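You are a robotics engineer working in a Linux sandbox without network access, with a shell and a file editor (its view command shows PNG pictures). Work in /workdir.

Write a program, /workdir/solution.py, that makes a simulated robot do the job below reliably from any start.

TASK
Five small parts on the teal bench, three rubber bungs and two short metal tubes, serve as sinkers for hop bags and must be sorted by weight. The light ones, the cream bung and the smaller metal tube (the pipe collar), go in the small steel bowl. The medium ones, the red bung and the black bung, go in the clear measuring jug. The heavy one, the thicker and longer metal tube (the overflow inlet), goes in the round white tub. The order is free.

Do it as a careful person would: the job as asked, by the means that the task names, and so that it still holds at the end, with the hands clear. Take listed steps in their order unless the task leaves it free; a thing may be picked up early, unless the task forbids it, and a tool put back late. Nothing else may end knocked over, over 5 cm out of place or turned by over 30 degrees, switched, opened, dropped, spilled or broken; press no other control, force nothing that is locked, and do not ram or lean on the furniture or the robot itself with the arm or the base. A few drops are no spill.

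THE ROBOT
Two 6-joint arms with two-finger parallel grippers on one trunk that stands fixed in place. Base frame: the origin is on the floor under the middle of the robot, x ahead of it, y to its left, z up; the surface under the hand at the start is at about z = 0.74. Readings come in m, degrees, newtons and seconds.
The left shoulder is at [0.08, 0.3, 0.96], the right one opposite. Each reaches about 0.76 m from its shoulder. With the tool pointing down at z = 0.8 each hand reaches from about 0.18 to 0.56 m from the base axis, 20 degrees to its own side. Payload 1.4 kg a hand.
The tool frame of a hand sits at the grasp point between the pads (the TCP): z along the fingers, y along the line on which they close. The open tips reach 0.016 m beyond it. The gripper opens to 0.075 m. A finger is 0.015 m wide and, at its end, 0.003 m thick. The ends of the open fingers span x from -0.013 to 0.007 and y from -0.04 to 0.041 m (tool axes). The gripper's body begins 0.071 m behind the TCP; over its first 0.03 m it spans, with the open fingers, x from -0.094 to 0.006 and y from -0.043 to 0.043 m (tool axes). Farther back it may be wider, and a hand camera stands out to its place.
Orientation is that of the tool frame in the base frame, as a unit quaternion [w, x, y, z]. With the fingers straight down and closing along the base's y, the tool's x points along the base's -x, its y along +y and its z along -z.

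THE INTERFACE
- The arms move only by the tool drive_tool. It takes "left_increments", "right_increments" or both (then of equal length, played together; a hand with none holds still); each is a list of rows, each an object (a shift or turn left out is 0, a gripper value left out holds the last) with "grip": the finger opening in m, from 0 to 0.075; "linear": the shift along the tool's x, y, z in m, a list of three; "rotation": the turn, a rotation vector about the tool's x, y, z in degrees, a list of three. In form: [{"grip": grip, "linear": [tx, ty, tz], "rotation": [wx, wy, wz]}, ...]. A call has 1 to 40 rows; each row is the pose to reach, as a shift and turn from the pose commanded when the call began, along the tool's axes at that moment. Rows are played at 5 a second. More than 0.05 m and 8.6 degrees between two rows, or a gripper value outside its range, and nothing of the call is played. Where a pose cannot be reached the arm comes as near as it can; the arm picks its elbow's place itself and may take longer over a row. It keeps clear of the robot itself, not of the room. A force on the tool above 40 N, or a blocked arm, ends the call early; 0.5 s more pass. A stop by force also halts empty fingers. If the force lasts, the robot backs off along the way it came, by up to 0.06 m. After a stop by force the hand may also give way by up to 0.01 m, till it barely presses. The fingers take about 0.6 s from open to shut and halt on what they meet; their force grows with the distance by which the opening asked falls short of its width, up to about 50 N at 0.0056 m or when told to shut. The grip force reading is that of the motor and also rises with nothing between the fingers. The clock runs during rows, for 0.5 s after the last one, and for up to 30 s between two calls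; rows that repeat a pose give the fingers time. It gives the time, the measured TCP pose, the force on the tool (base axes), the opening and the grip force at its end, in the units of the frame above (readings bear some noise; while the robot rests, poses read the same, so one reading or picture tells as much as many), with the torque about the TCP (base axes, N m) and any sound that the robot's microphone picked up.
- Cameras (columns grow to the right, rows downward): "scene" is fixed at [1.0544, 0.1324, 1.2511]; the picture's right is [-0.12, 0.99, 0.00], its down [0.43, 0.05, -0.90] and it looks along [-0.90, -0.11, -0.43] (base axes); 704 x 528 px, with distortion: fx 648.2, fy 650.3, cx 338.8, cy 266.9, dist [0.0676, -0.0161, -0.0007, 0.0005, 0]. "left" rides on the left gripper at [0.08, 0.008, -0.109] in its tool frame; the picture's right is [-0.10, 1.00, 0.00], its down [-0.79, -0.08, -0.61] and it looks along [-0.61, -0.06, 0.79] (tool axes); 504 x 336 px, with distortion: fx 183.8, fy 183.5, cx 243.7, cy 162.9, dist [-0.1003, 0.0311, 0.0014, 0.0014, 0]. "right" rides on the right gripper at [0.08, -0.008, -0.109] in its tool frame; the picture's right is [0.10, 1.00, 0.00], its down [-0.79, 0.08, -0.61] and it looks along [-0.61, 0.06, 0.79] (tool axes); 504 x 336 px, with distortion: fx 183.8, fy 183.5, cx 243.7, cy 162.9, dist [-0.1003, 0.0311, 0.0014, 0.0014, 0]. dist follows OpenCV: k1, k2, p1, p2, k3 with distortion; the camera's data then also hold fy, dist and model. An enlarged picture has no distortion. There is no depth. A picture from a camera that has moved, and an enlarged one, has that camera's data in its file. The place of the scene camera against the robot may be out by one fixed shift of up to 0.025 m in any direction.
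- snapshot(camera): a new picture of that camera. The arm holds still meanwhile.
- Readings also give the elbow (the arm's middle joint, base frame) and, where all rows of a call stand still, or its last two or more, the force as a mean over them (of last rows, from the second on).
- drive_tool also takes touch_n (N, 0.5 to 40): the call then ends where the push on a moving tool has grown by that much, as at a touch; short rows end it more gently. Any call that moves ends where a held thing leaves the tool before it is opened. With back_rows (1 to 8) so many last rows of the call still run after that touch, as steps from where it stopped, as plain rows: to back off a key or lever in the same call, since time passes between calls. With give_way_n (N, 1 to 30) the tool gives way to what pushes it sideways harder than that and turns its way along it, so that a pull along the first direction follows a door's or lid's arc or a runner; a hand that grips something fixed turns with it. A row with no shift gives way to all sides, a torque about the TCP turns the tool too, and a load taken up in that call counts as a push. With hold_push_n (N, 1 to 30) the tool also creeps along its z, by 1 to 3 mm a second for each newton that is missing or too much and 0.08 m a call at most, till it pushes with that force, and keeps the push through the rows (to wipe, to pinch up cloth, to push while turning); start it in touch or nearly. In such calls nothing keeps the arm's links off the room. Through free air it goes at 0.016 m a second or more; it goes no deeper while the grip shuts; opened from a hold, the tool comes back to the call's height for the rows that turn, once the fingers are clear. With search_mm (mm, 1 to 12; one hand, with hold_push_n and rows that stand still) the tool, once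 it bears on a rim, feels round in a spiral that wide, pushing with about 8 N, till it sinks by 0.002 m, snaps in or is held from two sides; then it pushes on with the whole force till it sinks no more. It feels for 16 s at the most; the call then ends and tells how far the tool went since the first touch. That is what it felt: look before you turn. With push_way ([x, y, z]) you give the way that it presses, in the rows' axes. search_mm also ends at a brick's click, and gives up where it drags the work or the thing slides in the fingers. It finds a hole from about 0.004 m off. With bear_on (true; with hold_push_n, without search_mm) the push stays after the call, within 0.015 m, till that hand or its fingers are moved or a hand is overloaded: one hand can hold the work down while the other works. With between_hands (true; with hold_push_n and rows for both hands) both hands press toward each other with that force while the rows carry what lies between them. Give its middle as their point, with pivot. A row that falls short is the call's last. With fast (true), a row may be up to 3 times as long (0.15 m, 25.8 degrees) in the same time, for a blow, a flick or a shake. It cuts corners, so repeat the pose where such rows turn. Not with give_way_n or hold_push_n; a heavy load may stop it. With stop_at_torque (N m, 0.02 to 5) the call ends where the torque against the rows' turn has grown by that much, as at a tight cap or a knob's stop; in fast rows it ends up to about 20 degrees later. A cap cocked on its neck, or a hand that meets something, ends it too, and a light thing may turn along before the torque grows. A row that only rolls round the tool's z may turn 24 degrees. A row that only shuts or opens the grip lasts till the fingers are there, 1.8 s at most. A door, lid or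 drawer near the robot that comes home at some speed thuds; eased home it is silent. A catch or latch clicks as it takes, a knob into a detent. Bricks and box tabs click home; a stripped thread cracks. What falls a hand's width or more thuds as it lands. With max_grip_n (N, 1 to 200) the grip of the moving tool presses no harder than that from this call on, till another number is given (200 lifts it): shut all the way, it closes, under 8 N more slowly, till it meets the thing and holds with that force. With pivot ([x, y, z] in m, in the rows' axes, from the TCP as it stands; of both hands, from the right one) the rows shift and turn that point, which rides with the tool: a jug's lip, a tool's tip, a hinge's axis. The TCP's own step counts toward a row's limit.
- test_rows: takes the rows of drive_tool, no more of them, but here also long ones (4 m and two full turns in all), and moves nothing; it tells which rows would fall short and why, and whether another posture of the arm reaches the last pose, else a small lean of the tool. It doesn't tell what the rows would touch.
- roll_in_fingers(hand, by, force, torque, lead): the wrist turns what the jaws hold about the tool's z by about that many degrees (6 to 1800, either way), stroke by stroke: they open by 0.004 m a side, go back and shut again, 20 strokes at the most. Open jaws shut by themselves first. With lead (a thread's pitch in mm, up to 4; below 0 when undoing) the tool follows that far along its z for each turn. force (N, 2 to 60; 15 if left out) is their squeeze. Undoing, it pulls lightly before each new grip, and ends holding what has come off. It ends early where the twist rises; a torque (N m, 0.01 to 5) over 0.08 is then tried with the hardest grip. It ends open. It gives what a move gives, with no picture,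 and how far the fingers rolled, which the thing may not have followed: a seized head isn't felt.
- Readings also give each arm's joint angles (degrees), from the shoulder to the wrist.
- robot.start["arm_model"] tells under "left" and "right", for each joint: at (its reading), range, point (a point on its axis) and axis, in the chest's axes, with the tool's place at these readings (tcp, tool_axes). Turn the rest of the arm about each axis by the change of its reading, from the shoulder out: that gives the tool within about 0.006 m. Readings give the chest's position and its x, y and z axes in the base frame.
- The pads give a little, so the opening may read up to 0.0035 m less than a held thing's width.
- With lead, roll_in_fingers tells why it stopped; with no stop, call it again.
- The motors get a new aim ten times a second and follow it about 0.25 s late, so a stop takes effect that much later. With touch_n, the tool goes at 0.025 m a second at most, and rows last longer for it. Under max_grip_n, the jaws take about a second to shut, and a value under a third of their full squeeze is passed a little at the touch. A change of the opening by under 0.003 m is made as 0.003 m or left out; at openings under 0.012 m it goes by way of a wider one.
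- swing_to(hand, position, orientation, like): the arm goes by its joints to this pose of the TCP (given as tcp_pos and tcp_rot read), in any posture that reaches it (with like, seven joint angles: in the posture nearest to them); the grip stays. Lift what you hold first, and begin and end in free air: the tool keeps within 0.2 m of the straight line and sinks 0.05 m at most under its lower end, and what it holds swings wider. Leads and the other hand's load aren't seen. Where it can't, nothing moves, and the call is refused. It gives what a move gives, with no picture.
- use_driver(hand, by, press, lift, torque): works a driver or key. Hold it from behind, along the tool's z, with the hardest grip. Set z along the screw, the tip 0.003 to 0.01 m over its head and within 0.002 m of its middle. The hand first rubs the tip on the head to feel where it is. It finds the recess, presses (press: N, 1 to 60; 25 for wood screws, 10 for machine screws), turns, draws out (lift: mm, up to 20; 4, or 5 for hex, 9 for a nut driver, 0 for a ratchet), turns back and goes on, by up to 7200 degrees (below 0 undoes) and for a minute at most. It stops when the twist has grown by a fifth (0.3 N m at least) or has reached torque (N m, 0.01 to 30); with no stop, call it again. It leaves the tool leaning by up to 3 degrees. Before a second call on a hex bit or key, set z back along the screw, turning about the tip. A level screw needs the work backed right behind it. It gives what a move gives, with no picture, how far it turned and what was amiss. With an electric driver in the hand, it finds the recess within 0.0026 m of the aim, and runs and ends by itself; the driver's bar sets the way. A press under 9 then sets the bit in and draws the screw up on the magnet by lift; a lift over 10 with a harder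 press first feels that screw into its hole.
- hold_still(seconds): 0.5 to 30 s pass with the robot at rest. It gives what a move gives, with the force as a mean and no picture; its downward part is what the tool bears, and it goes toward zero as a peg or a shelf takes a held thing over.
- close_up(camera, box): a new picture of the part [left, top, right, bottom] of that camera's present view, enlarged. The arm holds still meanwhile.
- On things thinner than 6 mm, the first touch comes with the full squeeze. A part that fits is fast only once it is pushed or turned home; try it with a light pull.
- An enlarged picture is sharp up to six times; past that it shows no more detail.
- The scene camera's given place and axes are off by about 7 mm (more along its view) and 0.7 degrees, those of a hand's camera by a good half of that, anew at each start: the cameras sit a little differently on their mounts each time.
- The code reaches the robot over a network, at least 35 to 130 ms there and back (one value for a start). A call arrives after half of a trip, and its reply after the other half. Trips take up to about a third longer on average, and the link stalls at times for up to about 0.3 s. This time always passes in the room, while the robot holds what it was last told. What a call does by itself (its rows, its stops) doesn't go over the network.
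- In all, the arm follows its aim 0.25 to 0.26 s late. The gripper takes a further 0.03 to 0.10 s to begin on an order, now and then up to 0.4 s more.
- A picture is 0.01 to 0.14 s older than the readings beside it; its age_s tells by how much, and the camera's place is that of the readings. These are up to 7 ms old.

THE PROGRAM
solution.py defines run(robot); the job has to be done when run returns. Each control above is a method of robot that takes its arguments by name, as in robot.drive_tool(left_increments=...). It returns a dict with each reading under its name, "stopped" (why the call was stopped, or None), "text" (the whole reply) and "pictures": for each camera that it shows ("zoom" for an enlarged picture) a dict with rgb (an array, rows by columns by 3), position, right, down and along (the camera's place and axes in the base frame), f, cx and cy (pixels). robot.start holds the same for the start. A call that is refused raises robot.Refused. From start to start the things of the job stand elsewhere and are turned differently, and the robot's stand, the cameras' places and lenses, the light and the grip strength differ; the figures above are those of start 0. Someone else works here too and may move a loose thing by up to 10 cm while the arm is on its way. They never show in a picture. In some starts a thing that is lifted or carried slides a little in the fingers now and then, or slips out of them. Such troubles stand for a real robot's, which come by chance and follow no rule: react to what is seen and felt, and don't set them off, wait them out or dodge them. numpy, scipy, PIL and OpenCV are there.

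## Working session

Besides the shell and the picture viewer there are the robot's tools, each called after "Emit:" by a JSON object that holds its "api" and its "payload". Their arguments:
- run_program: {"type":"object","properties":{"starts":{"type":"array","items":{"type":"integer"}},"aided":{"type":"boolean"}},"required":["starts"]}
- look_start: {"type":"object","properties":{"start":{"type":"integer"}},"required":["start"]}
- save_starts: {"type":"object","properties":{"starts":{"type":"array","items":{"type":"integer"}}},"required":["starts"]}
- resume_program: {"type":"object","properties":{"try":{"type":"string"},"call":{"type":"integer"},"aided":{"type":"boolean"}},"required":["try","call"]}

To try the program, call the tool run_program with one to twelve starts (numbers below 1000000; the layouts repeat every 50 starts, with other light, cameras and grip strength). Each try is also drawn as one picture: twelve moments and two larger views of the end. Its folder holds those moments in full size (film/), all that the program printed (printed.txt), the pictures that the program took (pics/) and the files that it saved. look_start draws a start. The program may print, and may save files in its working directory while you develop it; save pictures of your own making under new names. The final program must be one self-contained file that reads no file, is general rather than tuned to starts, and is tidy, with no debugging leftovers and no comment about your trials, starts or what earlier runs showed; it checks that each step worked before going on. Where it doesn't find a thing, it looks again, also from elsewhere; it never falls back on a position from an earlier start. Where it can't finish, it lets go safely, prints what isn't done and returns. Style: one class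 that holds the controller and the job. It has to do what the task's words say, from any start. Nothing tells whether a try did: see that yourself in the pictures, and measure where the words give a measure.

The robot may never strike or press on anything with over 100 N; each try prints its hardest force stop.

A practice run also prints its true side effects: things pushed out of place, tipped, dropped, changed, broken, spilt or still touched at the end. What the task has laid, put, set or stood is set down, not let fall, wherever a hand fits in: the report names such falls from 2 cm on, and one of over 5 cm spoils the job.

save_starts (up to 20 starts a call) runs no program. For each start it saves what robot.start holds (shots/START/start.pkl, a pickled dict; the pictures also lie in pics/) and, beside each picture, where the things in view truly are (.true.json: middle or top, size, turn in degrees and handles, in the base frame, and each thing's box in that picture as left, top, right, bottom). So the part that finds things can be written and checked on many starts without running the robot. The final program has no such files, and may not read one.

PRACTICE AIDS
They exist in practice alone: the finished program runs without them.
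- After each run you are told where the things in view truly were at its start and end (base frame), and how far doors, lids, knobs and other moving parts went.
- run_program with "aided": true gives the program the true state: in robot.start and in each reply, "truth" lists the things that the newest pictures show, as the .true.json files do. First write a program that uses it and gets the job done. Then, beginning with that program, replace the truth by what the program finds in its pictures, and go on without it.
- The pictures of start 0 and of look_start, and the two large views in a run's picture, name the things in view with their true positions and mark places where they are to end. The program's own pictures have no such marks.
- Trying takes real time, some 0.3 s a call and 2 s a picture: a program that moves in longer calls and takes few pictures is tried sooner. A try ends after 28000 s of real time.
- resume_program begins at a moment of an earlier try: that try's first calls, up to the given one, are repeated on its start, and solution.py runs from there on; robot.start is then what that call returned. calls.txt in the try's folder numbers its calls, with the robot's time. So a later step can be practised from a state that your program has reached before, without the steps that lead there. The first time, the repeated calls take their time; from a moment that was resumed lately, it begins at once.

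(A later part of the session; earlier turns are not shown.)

View /workdir/dev/m0.png

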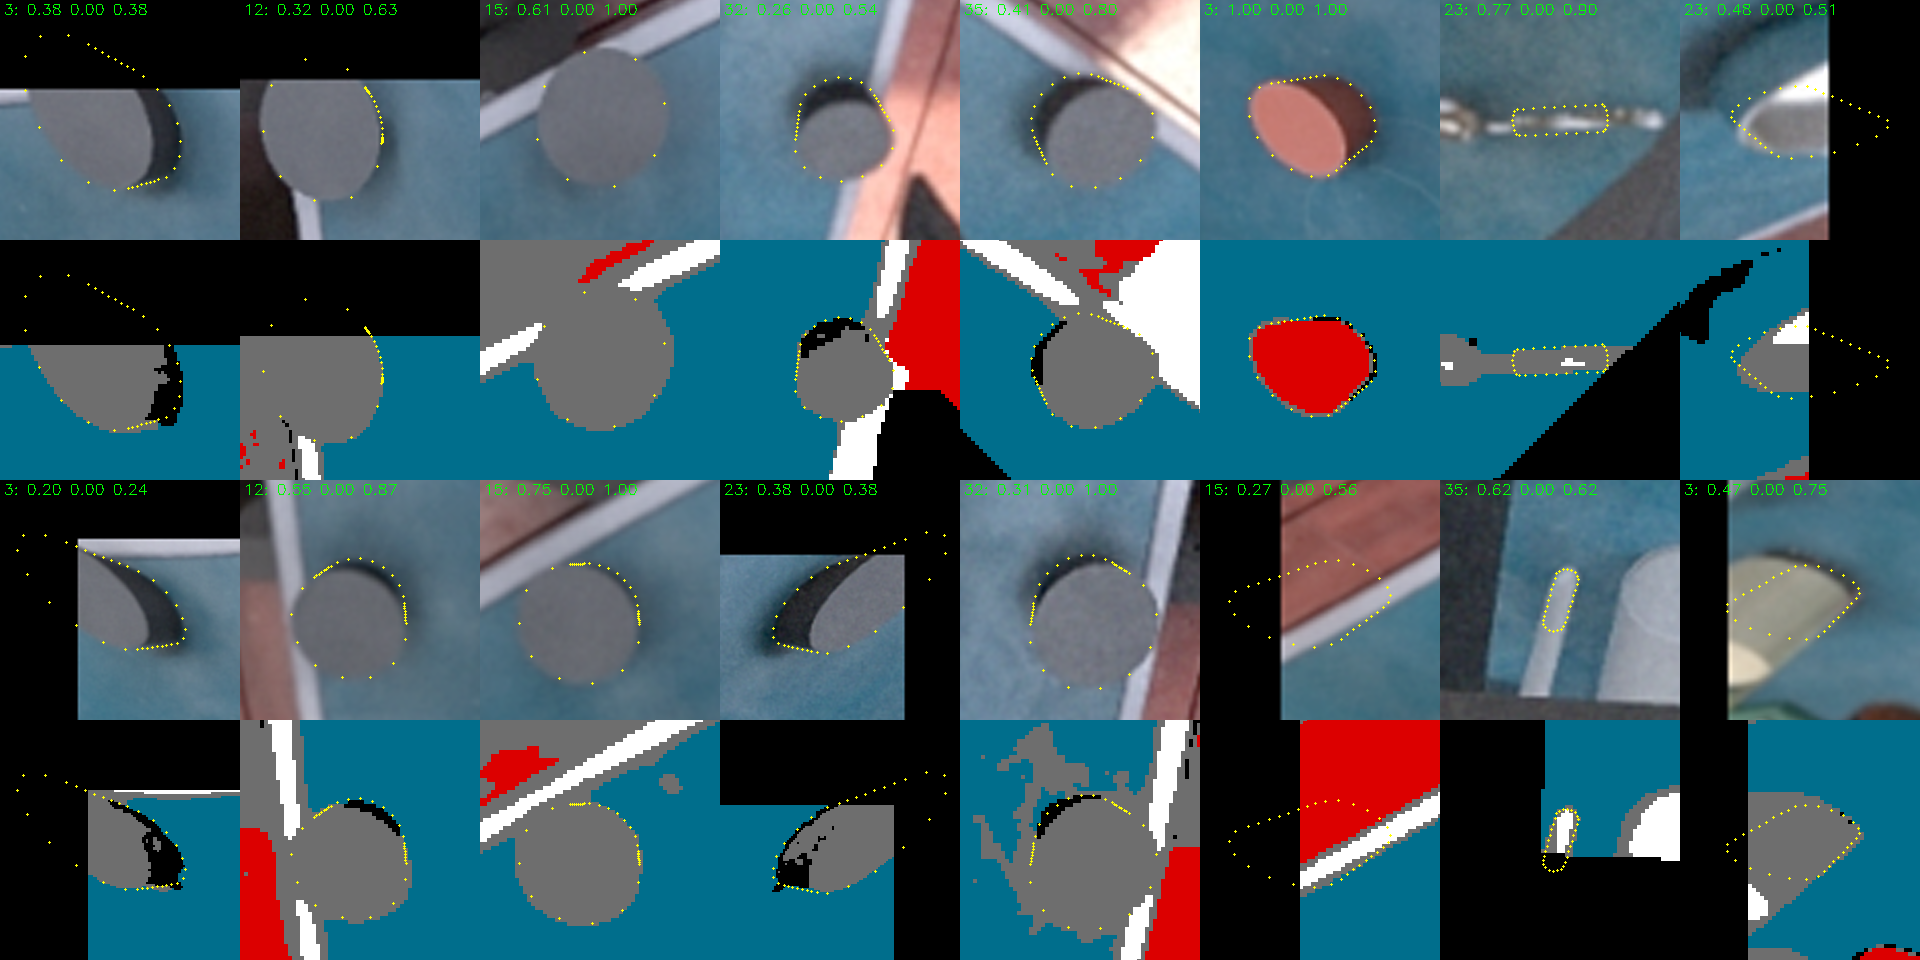

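```bash
cd /workdir; ls; ls src runs; cat src/build.sh; cat src/a_head.py
```

```text
dev
pics
runs
shots
solution.py
src
start0
runs:
003_start6
004_start0
005_start16
006_start16
006_start20
006_start7
007_start16
008_start0
008_start1
009_start2
009_start3
009_start4
009_start5
009_start8
009_start9

src:
a_head.py
b_class.py
build.sh
ev.py
harness.py
rep.py
sol.py
#!/bin/bash
# usage: build.sh final | build.sh MODE
cd /workdir/src
cat a_head.py b_class.py > sol.py
if [ "$1" = final ]; then cp sol.py ../solution.py; else (cat sol.py; echo "_MODE = '$1'"; cat harness.py) > ../solution.py; fi
python -c "import ast;ast.parse(open('/workdir/solution.py').read())"
"""Sort five small parts into three vessels, guided by the two hand cameras.

The mottled bench top ties all pictures together, which corrects the arms' readings.
Parts and vessels are found and followed by their outlines against the teal bench.
Grasps, releases and paths are chosen on a height map of everything that was found.

A pose is [x, y, z, heading, pitch] in m and degrees: the fingers close level, across
the heading, and lean from straight down toward the heading by the pitch.
A place is [x, y, yaw] of a thing on the bench.
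"""
from itertools import combinations, product
from types import SimpleNamespace

import cv2
import numpy as np
from scipy.spatial.transform import Rotation

BENCH = 0.74
WORK_AREA = (0.15, 0.80, -0.58, 0.58)

# Every thing is a cut cone. size: radius at the foot, radius at the head, length.
# looks: the same for the piece of it that doesn't mirror the bench, and that piece's
# rise over the middle. hollow: radii and heights of a vessel's inside.
VESSELS = {
    "steel bowl": dict(size=(0.030, 0.060, 0.046), looks=(0.060, 0.060, 0.002, 0.022),
                       hollow=((0.030, 0.045, 0.054, 0.058), (0.003, 0.014, 0.030, 0.046)),
                       margin=0.005),
    "measuring jug": dict(size=(0.050, 0.060, 0.145), looks=(0.050, 0.060, 0.145, 0.0),
                          hollow=((0.047, 0.057), (0.004, 0.145)), margin=0.009),
    "white tub": dict(size=(0.069, 0.077, 0.085), looks=(0.069, 0.077, 0.085, 0.0),
                      hollow=((0.066, 0.074), (0.004, 0.085)), margin=0.007),
}
HANDLE_REACH, SPOUT_REACH = 0.099, 0.075
UNKNOWN, TEAL, RED, LIGHT, DARK = range(5)
BUNG, TUBE = ("upright", "inverted", "lying"), ("lying",)
PARTS = {
    "cream bung": dict(size=(0.0148, 0.018, 0.028), looks=(0.0148, 0.018, 0.028, 0.0),
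                       postures=BUNG, colours=(LIGHT,), goal="steel bowl"),
    "pipe collar": dict(size=(0.0087, 0.0087, 0.045), looks=(0.007, 0.007, 0.045, 0.001),
                        postures=TUBE, colours=(LIGHT, DARK), goal="steel bowl"),
    "overflow inlet": dict(size=(0.013, 0.013, 0.075), looks=(0.0105, 0.0105, 0.075, 0.0015),
                           postures=TUBE, colours=(LIGHT, DARK), goal="white tub"),
    "black bung": dict(size=(0.020, 0.024, 0.028), looks=(0.020, 0.024, 0.028, 0.0),
                       postures=BUNG, colours=(DARK,), goal="measuring jug"),
    "red bung": dict(size=(0.0175, 0.021, 0.028), looks=(0.0175, 0.021, 0.028, 0.0),
                     postures=BUNG, colours=(RED,), goal="measuring jug"),
}

# The robot. FINGER: z, rear x, front x and thickness of a finger in the tool frame.
JOINTS = [0, 1, 3, 4, 5, 6]
FINGER = np.array([(-0.066, 0.007, -0.094, 0.024), (-0.052, 0.007, -0.094, 0.024),
                   (-0.036, 0.007, -0.064, 0.016), (-0.018, 0.007, -0.042, 0.010),
                   (0.016, 0.005, -0.008, 0.003)])
WIDE_OPEN = 0.075
PLATFORM_FRONT, PLATFORM_TOP = 0.15, 0.85
# How far an arm may be off: six joint zeros, shift and tilt of its foot, shift and turn
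# of its camera.
ERROR_SPREAD = np.r_[np.radians([1, 1, 1, 4, 4, 4]), 0.015, 0.010, 0.008, np.radians([1, 1]),
                     [0.005] * 3, np.radians([0.4] * 3)]
VIEW_SPREAD = np.r_[[0.0007] * 3, np.radians([0.15] * 3)]

# Poses of the left hand; the right hand's are their mirror images.
PARK = (0.26, 0.42, 0.96, 30, 0)
LOOKOUTS = ((0.36, 0.30, 0.95, 0, 0), (0.50, 0.30, 0.97, 15, 27), (0.47, 0.10, 0.97, -30, 30),
            (0.30, 0.02, 0.96, -85, 5), (0.27, 0.06, 0.95, -20, -5), (0.34, 0.20, 0.97, 45, 5))

# The map of the bench's pattern.
CELL, PATCH = 0.002, 14
MAP = np.stack(np.meshgrid(np.arange(0.1, 0.9, CELL), np.arange(-0.64, 0.64, CELL), BENCH,
                           indexing="ij"), -1)[:, :, 0]

FLOOR_GAP = 0.003       # left between the bench or a vessel's floor and what is lowered
TRAVEL_MARGIN = 0.022   # kept from all things on the way
OVERHEAD = 0.93         # above everything on the bench
GRIP_FORCE = 30
TOUCH_FORCE = 8


# ---------------------------------------------------------------- geometry

def unit(vectors):
    return vectors / (np.linalg.norm(vectors, axis=-1, keepdims=True) + 1e-12)


def turn(rotation_vectors):
    return Rotation.from_rotvec(rotation_vectors).as_matrix()


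def turn_between(first, second):
    """Rotation vectors, in base axes, that take the first frames to the second."""
    return Rotation.from_matrix(second @ np.swapaxes(first, -1, -2)).as_rotvec()


def cross_matrices(vectors):
    return np.cross(np.eye(3), vectors[:, None, :])


def directions(degrees):
    return np.stack([np.cos(np.radians(degrees)), np.sin(np.radians(degrees))], -1)


def tool_axes(poses):
    angles = np.c_[poses[:, 3], -poses[:, 4]]
    return Rotation.from_euler("ZY", angles, degrees=True).as_matrix() * [-1, 1, -1]


def polar(arm, point):
    """Distance and bearing of a point from the arm's foot."""
    x, y = np.asarray(point[:2]) - arm.foot[:2]
    return np.hypot(x, y), np.degrees(np.arctan2(y, x))


def forward(arm, joints):
    """Tool places and axes as the robot reads them, and the joints' axes and points."""
    frame = np.tile(np.eye(3), (len(joints), 1, 1))
    shift = np.zeros((len(joints), 3))
    axes, points = [], []
    for i in range(6):
        axes.append(frame @ arm.axis[i])
        points.append(frame @ arm.point[i] + shift)
        frame = frame @ turn(np.outer(joints[:, i] - arm.home[i], arm.axis[i]))
        shift = points[i] - frame @ arm.point[i]
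    return frame @ arm.tcp + shift, frame @ arm.tool, np.stack(axes, 1), np.stack(points, 1)


def inverse(arm, places, frames):
    """Joint angles, elbow up, at which the robot reads these tool poses, and the miss."""
    joints = np.tile(arm.home, (len(places), 1))
    bearings = np.arctan2(places[:, 1] - arm.foot[1], places[:, 0] - arm.foot[0])
    joints[:, 0] = bearings * arm.axis[0, 2]
    for _ in range(25):
        tcp, tool, axes, points = forward(arm, joints)
        error = np.c_[places - tcp, 0.2 * turn_between(tool, frames)]
        miss = np.linalg.norm(error, axis=1)
        if miss.max() < 2e-5:
            break
        slope = np.concatenate([np.cross(axes, tcp[:, None] - points), 0.2 * axes], 2)
        step = np.linalg.solve(slope @ slope.transpose(0, 2, 1) + 1e-4 * np.eye(6),
                               slope @ error[..., None])[..., 0]
        joints += step / np.maximum(1, np.abs(step).max(1, keepdims=True) / 0.4)
        joints[:, 2] = np.maximum(joints[:, 2], np.radians(20))
    return joints, miss


def true_tool(arm, joints, errors):
    """Where the tool really is at these joint readings."""
    tcp, tool = forward(arm, joints + errors[:6])[:2]
    tilt = turn([errors[9], errors[10], 0])
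    return (tcp - arm.foot) @ tilt.T + arm.foot + errors[6:9], tilt @ tool


def true_mount(arm, errors):
    """Place and axes of the hand's camera in the tool frame."""
    return arm.mount.place + errors[11:14], turn(errors[14:17]) @ arm.mount.axes


def true_camera(arm, joints, errors):
    tcp, tool = true_tool(arm, joints, errors)
    place, axes = true_mount(arm, errors)
    return tcp + tool @ place, tool @ axes


def joints_for(arm, poses):
    """Joint readings that truly give these poses, and whether each is in easy reach."""
    tilt = turn([arm.errors[9], arm.errors[10], 0])
    places = (poses[:, :3] - arm.foot - arm.errors[6:9]) @ tilt + arm.foot
    joints, miss = inverse(arm, places, tilt.T @ tool_axes(poses))
    joints -= arm.errors[:6]
    inside = (joints > arm.limits[:, 0]) & (joints < arm.limits[:, 1])
    return joints, inside.all(1) & (miss < 0.001)


def box_points(x, y, z, spacing=0.011):
    """Points round the edge of a rectangle at one z."""
    xs = np.linspace(*x, int(abs(x[1] - x[0]) / spacing) + 2)
    ys = np.linspace(*y, int(abs(y[1] - y[0]) / spacing) + 2)
    return [(a, b, z) for a, b in product(xs, ys) if a in x or b in y]


def hand_pieces(opening):
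    """The hand as convex clouds of points in the tool frame: the fingers, rail and body
    (which its own camera sees), then the wrist and the camera on its stick."""
    finger = []
    for z in np.linspace(FINGER[0, 0], FINGER[-1, 0], 17):
        rear, front, thickness = (np.interp(z, FINGER[:, 0], FINGER[:, i]) for i in (1, 2, 3))
        finger += box_points((front, rear), (opening / 2, opening / 2 + thickness), z, 0.014)
    finger = np.array(finger)
    rail = [p for z in (-0.060, -0.082) for p in box_points((-0.094, 0.006), (-0.043, 0.043), z)]
    ring = directions(np.arange(0, 360, 30))
    body = [(x - 0.044, y, z) for x, y in 0.029 * ring for z in (-0.082, -0.11, -0.14)]
    wrist = [(x - 0.044, y, z) for x, y in 0.040 * ring for z in (-0.17, -0.20, -0.23)]
    wrist += box_points((-0.145, -0.08), (-0.035, 0.035), -0.135, 0.02)
    camera = [p for z in (-0.104, -0.14) for p in box_points((0.072, 0.106), (-0.022, 0.022), z)]
    camera += box_points((-0.015, 0.07), (-0.012, 0.012), -0.117)
    return [np.array(piece) for piece in (finger, finger * [1, -1, 1], rail, body, wrist, camera)]


def solid(thing, places, posture):
    """Middles and axes (foot to head) of a thing at these places."""
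    foot, head, length = thing.size
    if posture == "lying":
        slant = np.arctan2(head - foot, length)
        height = (foot + head) / 2 * np.cos(slant)
    else:
        slant = np.pi / 2 if posture == "upright" else -np.pi / 2
        height = length / 2
    ones = np.ones(len(places))
    return (np.c_[places[:, :2], (BENCH + height) * ones],
            np.c_[np.cos(slant) * directions(places[:, 2]), np.sin(slant) * ones])


def skin(part):
    """Points on the surface of a part where it now is."""
    (middle,), (axis,) = solid(part, part.place[None], part.posture)
    foot, head, length = part.size
    across = np.r_[directions(part.place[2] + 90), 0]
    ring = directions(np.arange(0, 360, 30)) @ [across, np.cross(axis, across)]
    return np.concatenate([middle + (s - 0.5) * length * axis + (foot + s * (head - foot)) * ring
                           for s in np.linspace(0, 1, 5)])


def tallness(thing):
    return 2 * thing.size[1] if thing.posture == "lying" else thing.size[2]


def gap_to(thing, xy):
    """Level distance of points from a thing's footprint; below zero within a round one."""
    offset = xy - thing.place[:2]
    if thing.posture != "lying":
        return np.hypot(offset[..., 0], offset[..., 1]) - thing.size[1]
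    along = np.abs(offset @ directions(thing.place[2])) - thing.size[2] / 2
    across = np.abs(offset @ directions(thing.place[2] + 90)) - thing.size[1]
    return np.hypot(np.maximum(along, 0), np.maximum(across, 0))


# ---------------------------------------------------------------- pictures

def project(view, points):
    """Pixels of points in a view; what lies behind the camera falls far outside."""
    local = (points - view.place) @ view.axes
    depth = np.maximum(local[..., 2], 1e-4)
    x, y = local[..., 0] / depth, local[..., 1] / depth
    square = np.minimum(x * x + y * y, 4.5)
    k1, k2, p1, p2, k3 = view.distortion
    stretch = 1 + square * (k1 + square * (k2 + square * k3))
    x, y = np.clip(x, -9, 9), np.clip(y, -9, 9)
    return np.stack([x * stretch + 2 * p1 * x * y + p2 * (square + 2 * x * x),
                     y * stretch + 2 * p2 * x * y + p1 * (square + 2 * y * y)],
                    -1) * view.focal + view.centre


def labels_at(view, pixels):
    height, width = view.labels.shape
    columns = np.clip(pixels[..., 0] + 0.5, 0, width - 1).astype(np.intp)
    rows = np.clip(pixels[..., 1] + 0.5, 0, height - 1).astype(np.intp)
    return view.labels[rows, columns]


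def sample(image, pixels):
    return cv2.remap(image, pixels.astype(np.float32), None, cv2.INTER_LINEAR)


def classify(rgb):
    """How teal each pixel is (above zero on the bench), and its colour label."""
    red, green, blue = np.moveaxis(cv2.GaussianBlur(rgb.astype(np.float32), (0, 0), 0.8) + 4, 2, 0)
    teal = np.log((green + blue) / (2 * red))
    bluish = blue > 0.95 * green
    sure = bluish & (teal > 0.35)
    if sure.sum() < 500:
        return teal - 0.3, np.full(teal.shape, UNKNOWN, np.uint8)
    teal -= np.median(teal[sure]) - 0.33
    brightness = green / np.median(green[sure])
    labels = np.where(brightness > 1.5, LIGHT, DARK).astype(np.uint8)
    labels[teal < -0.7] = RED
    # Strong colours bleed over their edges, so next to them the line is drawn half way.
    teal -= np.minimum(0, (cv2.erode(teal, np.ones((7, 7))) + 0.33) / 2)
    labels[bluish & (teal > 0)] = TEAL
    labels[(brightness < 0.5) & (np.abs(teal - 0.05) < 0.2)] = UNKNOWN
    return teal, labels


def draw_pattern(view):
    """Lay the bench's pattern, as this view shows it, out on the map."""
    bench = cv2.morphologyEx(np.uint8(view.labels == TEAL), cv2.MORPH_OPEN, np.ones((5, 5)))
    bench = cv2.erode(bench, np.ones((7, 7))).astype(np.float32)
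    pixels = project(view, MAP)
    sharp = ((MAP - view.place) ** 2).sum(-1) < view.place[2] - BENCH
    view.cover = np.float32(sharp & (sample(bench, pixels) > 0.5))

    def blur(image, width):
        return (cv2.GaussianBlur(image * view.cover, (0, 0), width)
                / (cv2.GaussianBlur(view.cover, (0, 0), width) + 1e-6))

    teal = sample(view.teal, pixels)
    band = (blur(teal, 1) - blur(teal, 6)) * view.cover
    view.pattern = band / (np.sqrt(blur(band * band, 10)) + 0.005)


def match_patterns(first, second, reach, stride):
    """Rays, in each camera's own axes, to spots of the bench that both views show."""
    size = (2 * PATCH + 1,) * 2
    usable = (cv2.blur(first.cover, size) > 0.75) & (cv2.blur(second.cover, size) > 0.6)
    border = PATCH + reach
    spots = []
    for i, j in np.argwhere(usable[border:-border:stride, border:-border:stride]) * stride + border:
        fit = cv2.matchTemplate(second.pattern[i - border:i + border + 1, j - border:j + border + 1],
                                first.pattern[i - PATCH:i + PATCH + 1, j - PATCH:j + PATCH + 1],
                                cv2.TM_CCORR_NORMED)
        a, b = np.unravel_index(fit.argmax(), fit.shape)
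        if fit[a, b] > 0.55 and 0 < min(a, b) and max(a, b) < 2 * reach:
            fine = [0.5 * (low - high) / (low - 2 * peak + high - 1e-9)
                    for low, peak, high in (fit[a - 1:a + 2, b], fit[a, b - 1:b + 2])]
            shift = (np.array([a, b]) + fine - reach) * CELL
            spots.append((MAP[i, j], MAP[i, j] + np.r_[shift, 0]))
    if len(spots) < 4:
        return None
    spots = np.array(spots)
    return SimpleNamespace(first=first, second=second,
                           rays=unit((spots[:, 0] - first.place) @ first.axes),
                           twins=unit((spots[:, 1] - second.place) @ second.axes))


def match_misfit(match):
    """By what angle the matched rays miss each other on the bench, and the slope of that
    to the shift and turn of both cameras."""
    first, second = match.first, match.second
    rays, twins = match.rays @ first.axes.T, match.twins @ second.axes.T
    sights = rays * (BENCH - first.place[2]) / rays[:, 2:]
    slide = np.eye(3) - rays[:, :, None] * [0, 0, 1] / rays[:, 2:, None]
    back = first.place + sights - second.place
    seen = unit(back)
    swing = ((np.eye(3) - seen[:, :, None] * seen[:, None, :])
             / np.linalg.norm(back, axis=1)[:, None, None])
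    return seen - twins, np.concatenate([swing @ slide, -swing @ slide @ cross_matrices(sights),
                                         -swing, cross_matrices(twins)], 2)


def outline(view, thing, places, posture, count):
    """A thing's outline from the camera, for each place: points on it, their outward
    normals, their shares of its length and the size of a pixel there."""
    middles, axes = solid(thing, places, posture)
    foot, head, length, rise = thing.looks
    middles[:, 2] += rise
    eye = view.place - middles
    height = (eye * axes).sum(1, keepdims=True)
    toward = eye - height * axes
    limit = np.arccos(np.clip((foot + (head - foot) * (height / length + 0.5))
                              / (np.linalg.norm(toward, axis=1, keepdims=True) + 1e-9), -1, 1))
    steps = (np.arange(count) + 0.5) / count
    near, far = limit * (2 * steps - 1), limit + 2 * (np.pi - limit) * steps
    angles = np.stack([np.where(height < -length / 2, far, near),
                       np.where(height > length / 2, far, near),
                       limit + 0 * steps, -limit + 0 * steps], 1)[..., None]
    along = np.stack([0 * steps, 0 * steps + 1, steps, steps])[..., None]
    toward, axes = unit(toward)[:, None, None], axes[:, None, None]
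    spokes = (along - 0.5) * length * axes + (foot + (head - foot) * along) * (
        np.cos(angles) * toward + np.sin(angles) * np.cross(axes, toward))
    sights = spokes - eye[:, None, None]
    distances = np.linalg.norm(sights, axis=-1, keepdims=True)
    normals = np.cross(np.gradient(spokes, axis=2), sights) / distances ** 2
    shares = np.linalg.norm(normals, axis=-1)
    normals *= (np.sign((normals * spokes).sum(-1)) / (shares + 1e-12))[..., None]
    shares[:, 2:] *= ((limit > 0) & (limit < np.pi))[..., None]
    shares /= shares.sum((1, 2), keepdims=True)
    rows = len(places)
    return ((view.place + sights).reshape(rows, -1, 3), normals.reshape(rows, -1, 3),
            shares.reshape(rows, -1), distances.reshape(rows, -1) / view.focal[0])


def evidence(view, thing, places, posture, slack=0.002, count=8):
    """The shares of a thing's outline that a view bears out, belies and shows at all."""
    points, normals, shares, pixel = outline(view, thing, places, posture, count)
    shares *= pixel < thing.looks[0] / 2.5
    step = normals * (slack + pixel)[..., None]
    inner = labels_at(view, project(view, points - step))
    outer = labels_at(view, project(view, points + step))
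    return np.array([(shares * test).sum(1) for test in (
        (inner > TEAL) & (outer == TEAL), inner == TEAL, (inner != UNKNOWN) & (outer != UNKNOWN))])


def rate(views, thing, places, posture, slack=0.002, count=8):
    """How well the views agree with a thing at each place: 1 at best."""
    borne, belied, shown = sum(evidence(view, thing, places, posture, slack, count)
                               for view in views)
    return (borne - 1.5 * belied) / (shown + 0.2)


def refine(views, thing, place, posture):
    """Fit a thing's place to the edges between it and the bench."""
    place = place.copy()
    offsets = np.arange(-6, 6.1, 0.5)
    for tolerance in (4, 2, 1, 1):
        normal, pull = np.diag([1e4, 1e4, 10, 2]), np.zeros(4)
        for view in views:
            points, normals, shares, pixel = (
                values[0] for values in outline(view, thing, place[None], posture, 12))
            spacing = np.clip(pixel, 0.0007, thing.looks[0] / 6)
            pixels = project(view, points[:, None]
                             + normals[:, None] * (spacing[:, None] * offsets)[..., None])
            teal, labels = sample(view.teal, pixels), labels_at(view, pixels)
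            edge = ((teal[:, 2:-3] <= 0) & (teal[:, 3:-2] > 0)
                    & (labels[:, :-5] > TEAL) & (labels[:, 5:] == TEAL))
            index = np.where(edge, np.abs(offsets[2:-3] + 0.25), np.inf).argmin(1) + 2
            inner, outer = (teal[np.arange(len(teal)), index + i] for i in (0, 1))
            misfit = spacing * (offsets[index] + 0.5 * np.clip(inner / (inner - outer - 1e-9), 0, 1))
            spread = 0.5 * pixel + 0.0004
            weight = 12 * shares * edge.any(1) / (spread ** 2 + (misfit / tolerance) ** 2)
            lever = points[:, :2] - place[:2]
            twist = lever[:, 0] * normals[:, 1] - lever[:, 1] * normals[:, 0]
            slope = np.c_[normals[:, :2], twist * (posture == "lying"), pixel]
            normal += slope.T @ (slope * weight[:, None])
            pull += slope.T @ (weight * misfit)
        step = np.linalg.solve(normal, pull)
        place += [step[0], step[1], np.degrees(step[2])]
    return place


def handle_gaps(views, jug):
    """For each bearing from the jug, in steps of 5 degrees: the angle to the nearest
    bearing at which the views leave room for its handle."""
    bearings = np.arange(0, 360, 5)
    bar = np.array([(0.092, z) for z in np.linspace(0.05, 0.11, 5)] + [(0.078, 0.126)])
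    points = np.zeros((len(bearings), len(bar), 3))
    points[..., :2] = jug.place[:2] + directions(bearings)[:, None] * bar[:, :1]
    points[..., 2] = BENCH + bar[:, 1]
    belied = sum((labels_at(view, project(view, points)) == TEAL).mean(1) for view in views)
    possible = bearings[belied < belied.min() + 0.4]
    return np.abs((bearings[:, None] - possible + 180) % 360 - 180).min(1)
```

```bash
cd /workdir; cat src/b_class.py | head -420
```

```text
def camera(arm, place, axes):
    return SimpleNamespace(place=place, axes=axes, **arm.lens)


def camera_axes(picture):
    axes = np.transpose([picture[key] for key in ("right", "down", "along")])
    return Rotation.from_matrix(axes).as_matrix()


def find_tips(arm, views):
    """The fingertips in the tool frame, each with the pixel at which the views show it."""
    teal = np.percentile([view.teal for view in views], 75, axis=0).astype(np.float32)
    steps = np.arange(-14, 14, 0.25)
    tips = []
    for side in (-1, 1):
        tip = np.array([0.004, side * (views[0].opening / 2 + 0.0025), 0.0155])
        guess = project(camera(arm, *true_mount(arm, arm.errors)), tip)
        finger = sample(teal, guess + np.stack(np.meshgrid(steps, steps), -1)) < 0
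        top = finger.any(1).argmax()
        if 0 < top < len(steps) - 12 and 0 < finger[top + 12].sum() < 40:
            tips.append((tip, guess + [steps[finger[top + 12]].mean(), steps[top]]))
    return tips


def hide_hand(view):
    """Mark the hand, what it holds and the picture's border as telling nothing."""
    arm = view.arm
    own = camera(arm, *true_mount(arm, arm.errors))
    hidden = np.zeros_like(view.labels)
    for piece in hand_pieces(view.opening)[:4] + ([arm.load.points] if arm.load else []):
        cv2.fillConvexPoly(hidden, cv2.convexHull(project(own, piece).astype(np.int32)), 1)
    hidden[[0, -1]] = hidden[:, [0, -1]] = 1
    view.labels[cv2.dilate(hidden, np.ones((9, 9))) > 0] = UNKNOWN


def arm_misfit(arm, views, errors):
    """How badly these errors of an arm explain its views, in spreads; six per view first."""
    places, axes = true_camera(arm, np.array([view.joints for view in views]), errors)
    strays = np.c_[[view.place for view in views] - places,
                   turn_between(axes, np.array([view.axes for view in views]))]
    own = camera(arm, *true_mount(arm, errors))
    tips = [project(own, tip) - pixel for tip, pixel in arm.tips]
    home = true_tool(arm, arm.home[None], errors)[0][0] - arm.tcp
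    return np.r_[(strays / VIEW_SPREAD).ravel(), np.ravel(tips) / 0.7, home / 0.005,
                 errors / ERROR_SPREAD]


# ---------------------------------------------------------------- the controller

class Sorter:
    """Controls both arms and does the job. A step that fails raises RuntimeError."""

    def __init__(self, robot):
        self.robot = robot
        self.reading = robot.start
        self.arms = [self.new_arm("left", 1), self.new_arm("right", -1)]
        self.vessels = {name: self.new_thing(name, postures=("upright",), colours=(), **facts)
                        for name, facts in VESSELS.items()}
        self.parts = [self.new_thing(name, **facts) for name, facts in PARTS.items()]
        self.jug = self.vessels["measuring jug"]
        self.things = sorted([*self.vessels.values(), *self.parts], key=lambda t: -t.size[1])
        self.views = []

    def new_arm(self, name, side):
        model, picture = self.reading["arm_model"][name], self.reading["pictures"][name]
        chest, chest_axes = (np.array(self.reading[key]) for key in ("chest position", "chest axes"))
        points = chest + np.array(model["point"])[JOINTS] @ chest_axes
        limits = np.array(model["range"])[JOINTS] + [6, -6]
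        limits[2, 0] = 35
        arm = SimpleNamespace(
            name=name, side=side, home=np.radians(model["at"])[JOINTS], limits=np.radians(limits),
            point=points, foot=points[0], axis=unit(np.array(model["axis"])[JOINTS] @ chest_axes),
            tcp=chest + model["tcp"] @ chest_axes,
            tool=Rotation.from_matrix((model["tool_axes"] @ chest_axes).T).as_matrix(),
            lens=dict(focal=np.array([picture["f"], picture["fy"]]), distortion=picture["dist"],
                      centre=np.array([picture["cx"], picture["cy"]])),
            errors=np.zeros(len(ERROR_SPREAD)), tips=[], load=None)
        tcp, tool = self.tool(arm)
        arm.mount = SimpleNamespace(place=(picture["position"] - tcp) @ tool,
                                    axes=tool.T @ camera_axes(picture))
        return arm

    @staticmethod
    def new_thing(name, **facts):
        """state: lost, found (on the bench), held or sorted."""
        return SimpleNamespace(name=name, state="lost", place=None, posture=facts["postures"][0],
                               views=[], **facts)

    # ------------------------------------------------------------ readings and moves

    def tool(self, arm):
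        """The tool's place and axes as the robot reads them."""
        w, x, y, z = self.reading[f"{arm.name}_tcp_rot"]
        return (np.array(self.reading[f"{arm.name}_tcp_pos"]),
                Rotation.from_quat([x, y, z, w]).as_matrix())

    def joints(self, arm):
        tcp, tool = self.tool(arm)
        return inverse(arm, tcp[None], tool[None])[0]

    def pose(self, arm):
        (tcp,), (tool,) = true_tool(arm, self.joints(arm), arm.errors)
        heading = np.degrees(np.arctan2(-tool[0, 1], tool[1, 1]))
        pitch = np.degrees(np.arctan2(tool[:2, 2] @ directions(heading), -tool[2, 2]))
        return np.r_[tcp, heading, pitch]

    def opening(self, arm):
        return self.reading[f"{arm.name}_gripper_width"]

    def rows(self, arm, joints):
        """Rows from where the tool is read, so that each call makes up for the last one's lag."""
        tcp, tool = self.tool(arm)
        places, frames = forward(arm, joints)[:2]
        turns = np.degrees(turn_between(tool, frames) @ tool)
        return [dict(linear=shift.tolist(), rotation=rotation.tolist())
                for shift, rotation in zip((places - tcp) @ tool, turns)]

    def allowed(self, arm, poses):
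        """Whether the arm can go through these poses and stay clear of the robot."""
        joints, reached = joints_for(arm, poses)
        if not reached.all():
            return False
        rows = self.rows(arm, joints[np.linspace(0, len(joints) - 1, 16).astype(int)])
        return "fall short" not in self.robot.test_rows(**{f"{arm.name}_increments": rows})["text"]

    def play(self, arm, rows, **options):
        """One call of the drive. True if it ended at a touch."""
        self.reading = self.robot.drive_tool(**{f"{arm.name}_increments": rows}, **options)
        if arm.load and self.opening(arm) < arm.load.width / 2:
            part = self.unload(arm, "lost")
            raise RuntimeError(f"the {part.name} slipped out of the fingers")
        if "out of reach" in self.reading["text"]:
            raise RuntimeError(f"the {arm.name} arm fell short")
        if self.reading["stopped"] and "touch_n" not in options:
            raise RuntimeError(f"the {arm.name} arm was stopped: {self.reading['stopped']}")
        return bool(self.reading["stopped"])

    def drive(self, arm, poses, **options):
        """Go through these poses, slowly with a load. True if it ended at a touch."""
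        joints = np.r_[self.joints(arm), joints_for(arm, poses)[0]]
        places, frames = forward(arm, joints)[:2]
        shifts = np.linalg.norm(np.diff(places, axis=0), axis=1)
        turns = np.degrees(np.linalg.norm(turn_between(frames[:-1], frames[1:]), axis=1))
        efforts = np.maximum(shifts / (0.022 if arm.load else 0.035), turns / 6)
        marks = np.r_[0, np.cumsum(efforts + 1e-6)]
        stops = np.linspace(0, marks[-1], int(marks[-1]) + 2)[1:]
        joints = np.transpose([np.interp(stops, marks, column) for column in joints.T])
        for leg in np.array_split(joints, len(joints) // 28 + 1):
            rows = self.rows(arm, leg)
            if self.play(arm, rows + rows[-1:], **options):
                return True
        return False

    def grip(self, arm, opening):
        self.play(arm, [dict(grip=float(opening))] * 3, max_grip_n=GRIP_FORCE)

    def rise(self, arm, least=0.0):
        """Go straight up till the hand and its load are clear of all things."""
        pose = self.pose(arm)
        top = max(self.clear_heights(pose[None], self.bulk(arm))[0], pose[2] + least)
        if top > pose[2] + 0.005:
            column = np.linspace(pose, np.r_[pose[:2], top, pose[3:]], 9)[1:]
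            self.drive(arm, np.array([self.within_reach(arm, step) for step in column]))

    def travel(self, arm, goal, cruise=0.0):
        """Go to the goal above all things, and on the way no lower than cruise."""
        self.rise(arm)
        for path in self.routes(arm, goal, cruise):
            if self.allowed(arm, path):
                self.drive(arm, path)
                return
        raise RuntimeError(f"the {arm.name} arm has no clear way")

    def descend(self, arm, goal):
        """Lower straight to the goal in short steps, till it is there or rests on something."""
        touches = 0
        for _ in range(14):
            pose = self.pose(arm)
            above, beside = pose[2] - goal[2], np.linalg.norm(pose[:2] - goal[:2])
            if abs(above) < 0.0015 and beside < 0.002:
                return
            step = goal.copy()
            if above > 0.012:
                step[2] = max(goal[2] + 0.008, pose[2] - (0.03 if beside < 0.004 else 0.008))
            touched = self.drive(arm, step[None], touch_n=TOUCH_FORCE)
            touches = touches + 1 if touched and self.pose(arm)[2] > pose[2] - 0.003 else touched
            if touches > 1:
                return

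    def park(self, arm):
        goal = np.multiply(PARK, [1, arm.side, 1, arm.side, 1])
        if np.linalg.norm(self.pose(arm)[:3] - goal[:3]) > 0.03:
            self.travel(arm, goal, OVERHEAD)

    def make_room(self, arm):
        for other in self.arms:
            if other is not arm:
                self.park(other)

    # ------------------------------------------------------------ seeing

    def new_view(self, arm, picture=None):
        picture = picture or self.robot.snapshot(camera=arm.name)["pictures"][arm.name]
        tool = camera_axes(picture) @ arm.mount.axes.T
        joints = inverse(arm, (picture["position"] - tool @ arm.mount.place)[None], tool[None])[0]
        (place,), (axes,) = true_camera(arm, joints, arm.errors)
        view = camera(arm, place, axes)
        view.arm, view.joints, view.opening = arm, joints[0], self.opening(arm)
        view.teal, view.labels = classify(picture["rgb"])
        return view

    def tie(self, free, pairs, reach, stride):
        """Match pairs of views, and fit the free views' poses and their arms' errors to that."""
        matches = [match for pair in pairs if (match := match_patterns(*pair, reach, stride))]
        arms = [arm for arm in self.arms if any(view.arm is arm for view in free)]
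        unknowns = [(arm, len(ERROR_SPREAD)) for arm in arms] + [(view, 6) for view in free]
        ends = np.cumsum([count for _, count in unknowns])
        columns = {id(item): np.arange(end - count, end) for (item, count), end in zip(unknowns, ends)}
        fixed = ends[-1] + np.arange(6)
        for tolerance in 0.004 * np.maximum(1, reach / 2.0 ** np.arange(1, 7)):
            normal, pull = np.zeros((ends[-1] + 6,) * 2), np.zeros(ends[-1] + 6)
            for match in matches:
                misfit, slope = match_misfit(match)
                weight = tolerance / (tolerance ** 2 + (misfit ** 2).sum(1, keepdims=True))
                slope = (slope * weight[..., None]).reshape(-1, 12)
                both = np.r_[columns.get(id(match.first), fixed), columns.get(id(match.second), fixed)]
                normal[np.ix_(both, both)] += slope.T @ slope
                pull[both] -= slope.T @ (misfit * weight).ravel()
            for arm in arms:
                views = [view for view in self.views + free if view.arm is arm]
                misfit = arm_misfit(arm, views, arm.errors)
                slope = np.zeros((len(misfit), len(pull)))
                for column, nudge in zip(columns[id(arm)], 1e-5 * np.eye(len(ERROR_SPREAD))):
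                    slope[:, column] = (arm_misfit(arm, views, arm.errors + nudge) - misfit) / 1e-5
                for i, view in enumerate(views):
                    slope[6 * i + np.arange(6), columns.get(id(view), fixed)] = 1 / VIEW_SPREAD
                normal += slope.T @ slope
                pull -= slope.T @ misfit
            step = np.linalg.solve(normal[:-6, :-6], pull[:-6])
            for arm in arms:
                arm.errors = arm.errors + step[columns[id(arm)]]
            for view in free:
                shift, rotation = step[columns[id(view)]].reshape(2, 3)
                view.place, view.axes = view.place + shift, turn(rotation) @ view.axes
        for view in free:
            draw_pattern(view)
        return matches

    def calibrate(self):
        """Look the bench over with both hands; learn the arms' errors and find all things."""
        views = [self.new_view(arm, self.robot.start["pictures"][arm.name]) for arm in self.arms]
        for arm in self.arms:
            for lookout in self.lookouts(arm):
                self.travel(arm, lookout)
                views.append(self.new_view(arm))
            self.park(arm)
            arm.tips = find_tips(arm, [view for view in views if view.arm is arm])
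        for view in views:
            draw_pattern(view)
        for reach in (30, 12, 4):
            self.tie(views, combinations(views, 2), reach, 20)
        for view in views:
            hide_hand(view)
        self.views = views
        for thing in self.things:
            thing.views = list(views)
            self.seek(thing)

    @staticmethod
    def lookouts(arm):
        return np.multiply(LOOKOUTS, [1, arm.side, 1, arm.side, 1])

    def look(self, arm):
        """Take a picture, tie it to the earlier ones and bring all things up to date."""
        view = self.new_view(arm)
        draw_pattern(view)
        partners = sorted(self.views, key=lambda old: -np.vdot(old.cover, view.cover))[:4]
        for reach in (9, 3):
            matches = self.tie([view], [(view, old) for old in partners], reach, 12)
        hide_hand(view)
        if sum(len(match.rays) for match in matches) > 30:
            self.views.append(view)
        for thing in self.things:
            if thing.state == "found":
                self.follow(thing, view)
            elif thing.state == "lost":
                thing.views = thing.views[-5:] + [view]
                self.seek(thing)
        return view

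    def follow(self, thing, view):
        """Check a thing against a new view: it is there still, has been moved or is gone."""
        borne, belied, shown = evidence(view, thing, thing.place[None], thing.posture)[:, 0]
        if belied > 0.12:
            stays = rate([view], thing, thing.place[None], thing.posture)[0]
            score, place, posture = self.search(thing, [view])
            if score > max(stays + 0.2, 0.5):
                thing.views = [view]
                self.settle(thing, place, posture)
                return
            if belied > borne:
                thing.state, thing.views = "lost", [view]
                return
        if borne > 0.2:
            thing.views = thing.views[-7:] + [view]
            self.settle(thing, refine(thing.views, thing, thing.place, thing.posture), thing.posture)

    def seek(self, thing):
        score, place, posture = self.search(thing, thing.views)
        if score > (0.55 if thing.colours else 0.4):
            self.settle(thing, place, posture)

    def settle(self, thing, place, posture):
        """Note where a thing stands; what is in it goes along."""
        for part in self.parts:
            if part.state == "sorted" and part.goal == thing.name:
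                part.place[:2] += place[:2] - thing.place[:2]
        thing.state, thing.place, thing.posture = "found", place, posture
        if thing is self.jug:
            thing.handle = handle_gaps(thing.views, thing)

    def search(self, thing, views):
        """The best score, place and posture for a thing anywhere on the bench."""
        radius = thing.looks[0]
        step = max(0.003, radius / 8)
        x0, x1, y0, y1 = WORK_AREA
        grid = np.moveaxis(np.mgrid[x0:x1:step, y0:y1:step], 0, -1)
        vacant = np.ones(grid.shape[:2], bool)
        for other in self.things:
            if other is not thing and other.state == "found":
                vacant &= gap_to(other, grid) > radius / 3
        best = -1.0, None, None
        for posture in thing.postures:
            level = solid(thing, np.zeros((1, 3)), posture)[0][0, 2] + thing.looks[3]
            points = np.dstack([grid, np.full(vacant.shape, level)])
            labels = np.array([labels_at(view, project(view, points)) for view in views])
            filled = (labels == TEAL).sum(0) <= 0.25 * (labels > TEAL).sum(0)
            depth = step * cv2.distanceTransform(np.uint8(filled), cv2.DIST_L2, 5)
            likely = (vacant & np.isin(labels, thing.colours or (RED, LIGHT, DARK)).any(0)
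                      & (depth > 0.5 * radius) & (depth < 1.4 * radius + step))
            yaws = np.arange(0, 360 if posture != thing.postures[0] else 180, 15)
            yaws = yaws if posture == "lying" else yaws[:1]
            places = np.c_[np.repeat(grid[likely], len(yaws), 0), np.tile(yaws, likely.sum())]
            if not len(places):
                continue
            for count, keep in ((2, 300), (8, 1)):
                scores = rate(views, thing, places, posture, step, count)
                places = places[np.argsort(-scores)[:keep]]
            place = refine(views, thing, places[0], posture)
            score = rate(views, thing, place[None], posture)[0]
            score -= 0.15 * (posture != thing.postures[0])
            if score > best[0]:
                best = score, place, posture
            if score > 0.7:
                break
        return best

    def sight(self, arm, thing):
        """Look till a picture shows the thing, from further places if need be."""
        others = []
        if thing.place is not None:
            distance, bearing = polar(arm, thing.place)
            others = [self.within_reach(arm, np.r_[
                arm.foot[:2] + max(0.25, distance - 0.03) * directions(bearing + swing),
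                OVERHEAD + 0.02, bearing + swing, 10]) for swing in (0, 15 * arm.side)]
        for lookout in [None, *others]:
            if lookout is not None:
                self.travel(arm, lookout, OVERHEAD)
            view = self.look(arm)
            if thing.state == "found" and thing.views[-1] is view:
                return
        if thing.state == "found":
            thing.state, thing.views = "lost", []
        raise RuntimeError(f"the {thing.name} is not in sight")

    def look_for(self, things):
        """Go round the lookouts till none of these things is lost."""
        for arm in sorted(self.arms, key=lambda arm: arm.side * self.pose(arm)[1]):
            for lookout in self.lookouts(arm):
                if all(thing.state != "lost" for thing in things):
                    return
                self.make_room(arm)
                self.travel(arm, lookout, OVERHEAD)
                self.look(arm)

    # ------------------------------------------------------------ planning

    def bulk(self, arm, opening=None):
        """Points on the hand and its load, in the tool frame."""
        pieces = hand_pieces(self.opening(arm) if opening is None else opening)
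        return np.concatenate(pieces + ([arm.load.points] if arm.load else []))

    def lowest(self, poses, bulk, margin, hollow=None, ignore=None):
        """How low each pose can be taken from above and keep the margin from all things.
        Vessels count as filled, but for the hollow one."""
        offsets = bulk @ tool_axes(poses).transpose(0, 2, 1)
        xy = poses[:, None, :2] + offsets[..., :2]
        heights = np.where(xy[..., 0] < PLATFORM_FRONT + margin, PLATFORM_TOP + margin,
                           BENCH + FLOOR_GAP)
        for thing in self.things:
            if thing is ignore or thing.place is None or thing.state == "held":
                continue
            gaps = gap_to(thing, xy) - (0.1 if thing.state == "lost" and not thing.colours else 0)
            near = gaps < margin + (HANDLE_REACH - thing.size[1] if thing is self.jug else 0)
            radii = gaps[near] + thing.size[1]
            tops = np.full(len(radii), tallness(thing) + margin)
            if thing is self.jug:
                x, y = (xy[near] - thing.place[:2]).T
                bearings = np.rint(np.degrees(np.arctan2(y, x)) / 5).astype(int)
                aside = [radii * np.sin(np.radians(np.minimum(90, thing.handle[(bearings + i) % 72])))
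                         for i in (0, 36)]
                tops *= ((gaps[near] < margin) | (aside[0] < 0.012 + margin)
                         | ((aside[1] < 0.02 + margin) & (radii < SPOUT_REACH + margin)))
            if thing is hollow:
                inside = radii + margin < thing.hollow[0][-1]
                tops[inside] = np.interp(radii[inside] + margin, *thing.hollow) + FLOOR_GAP
            heights[near] = np.maximum(heights[near], BENCH + tops)
        return (heights - offsets[..., 2]).max(1)
```

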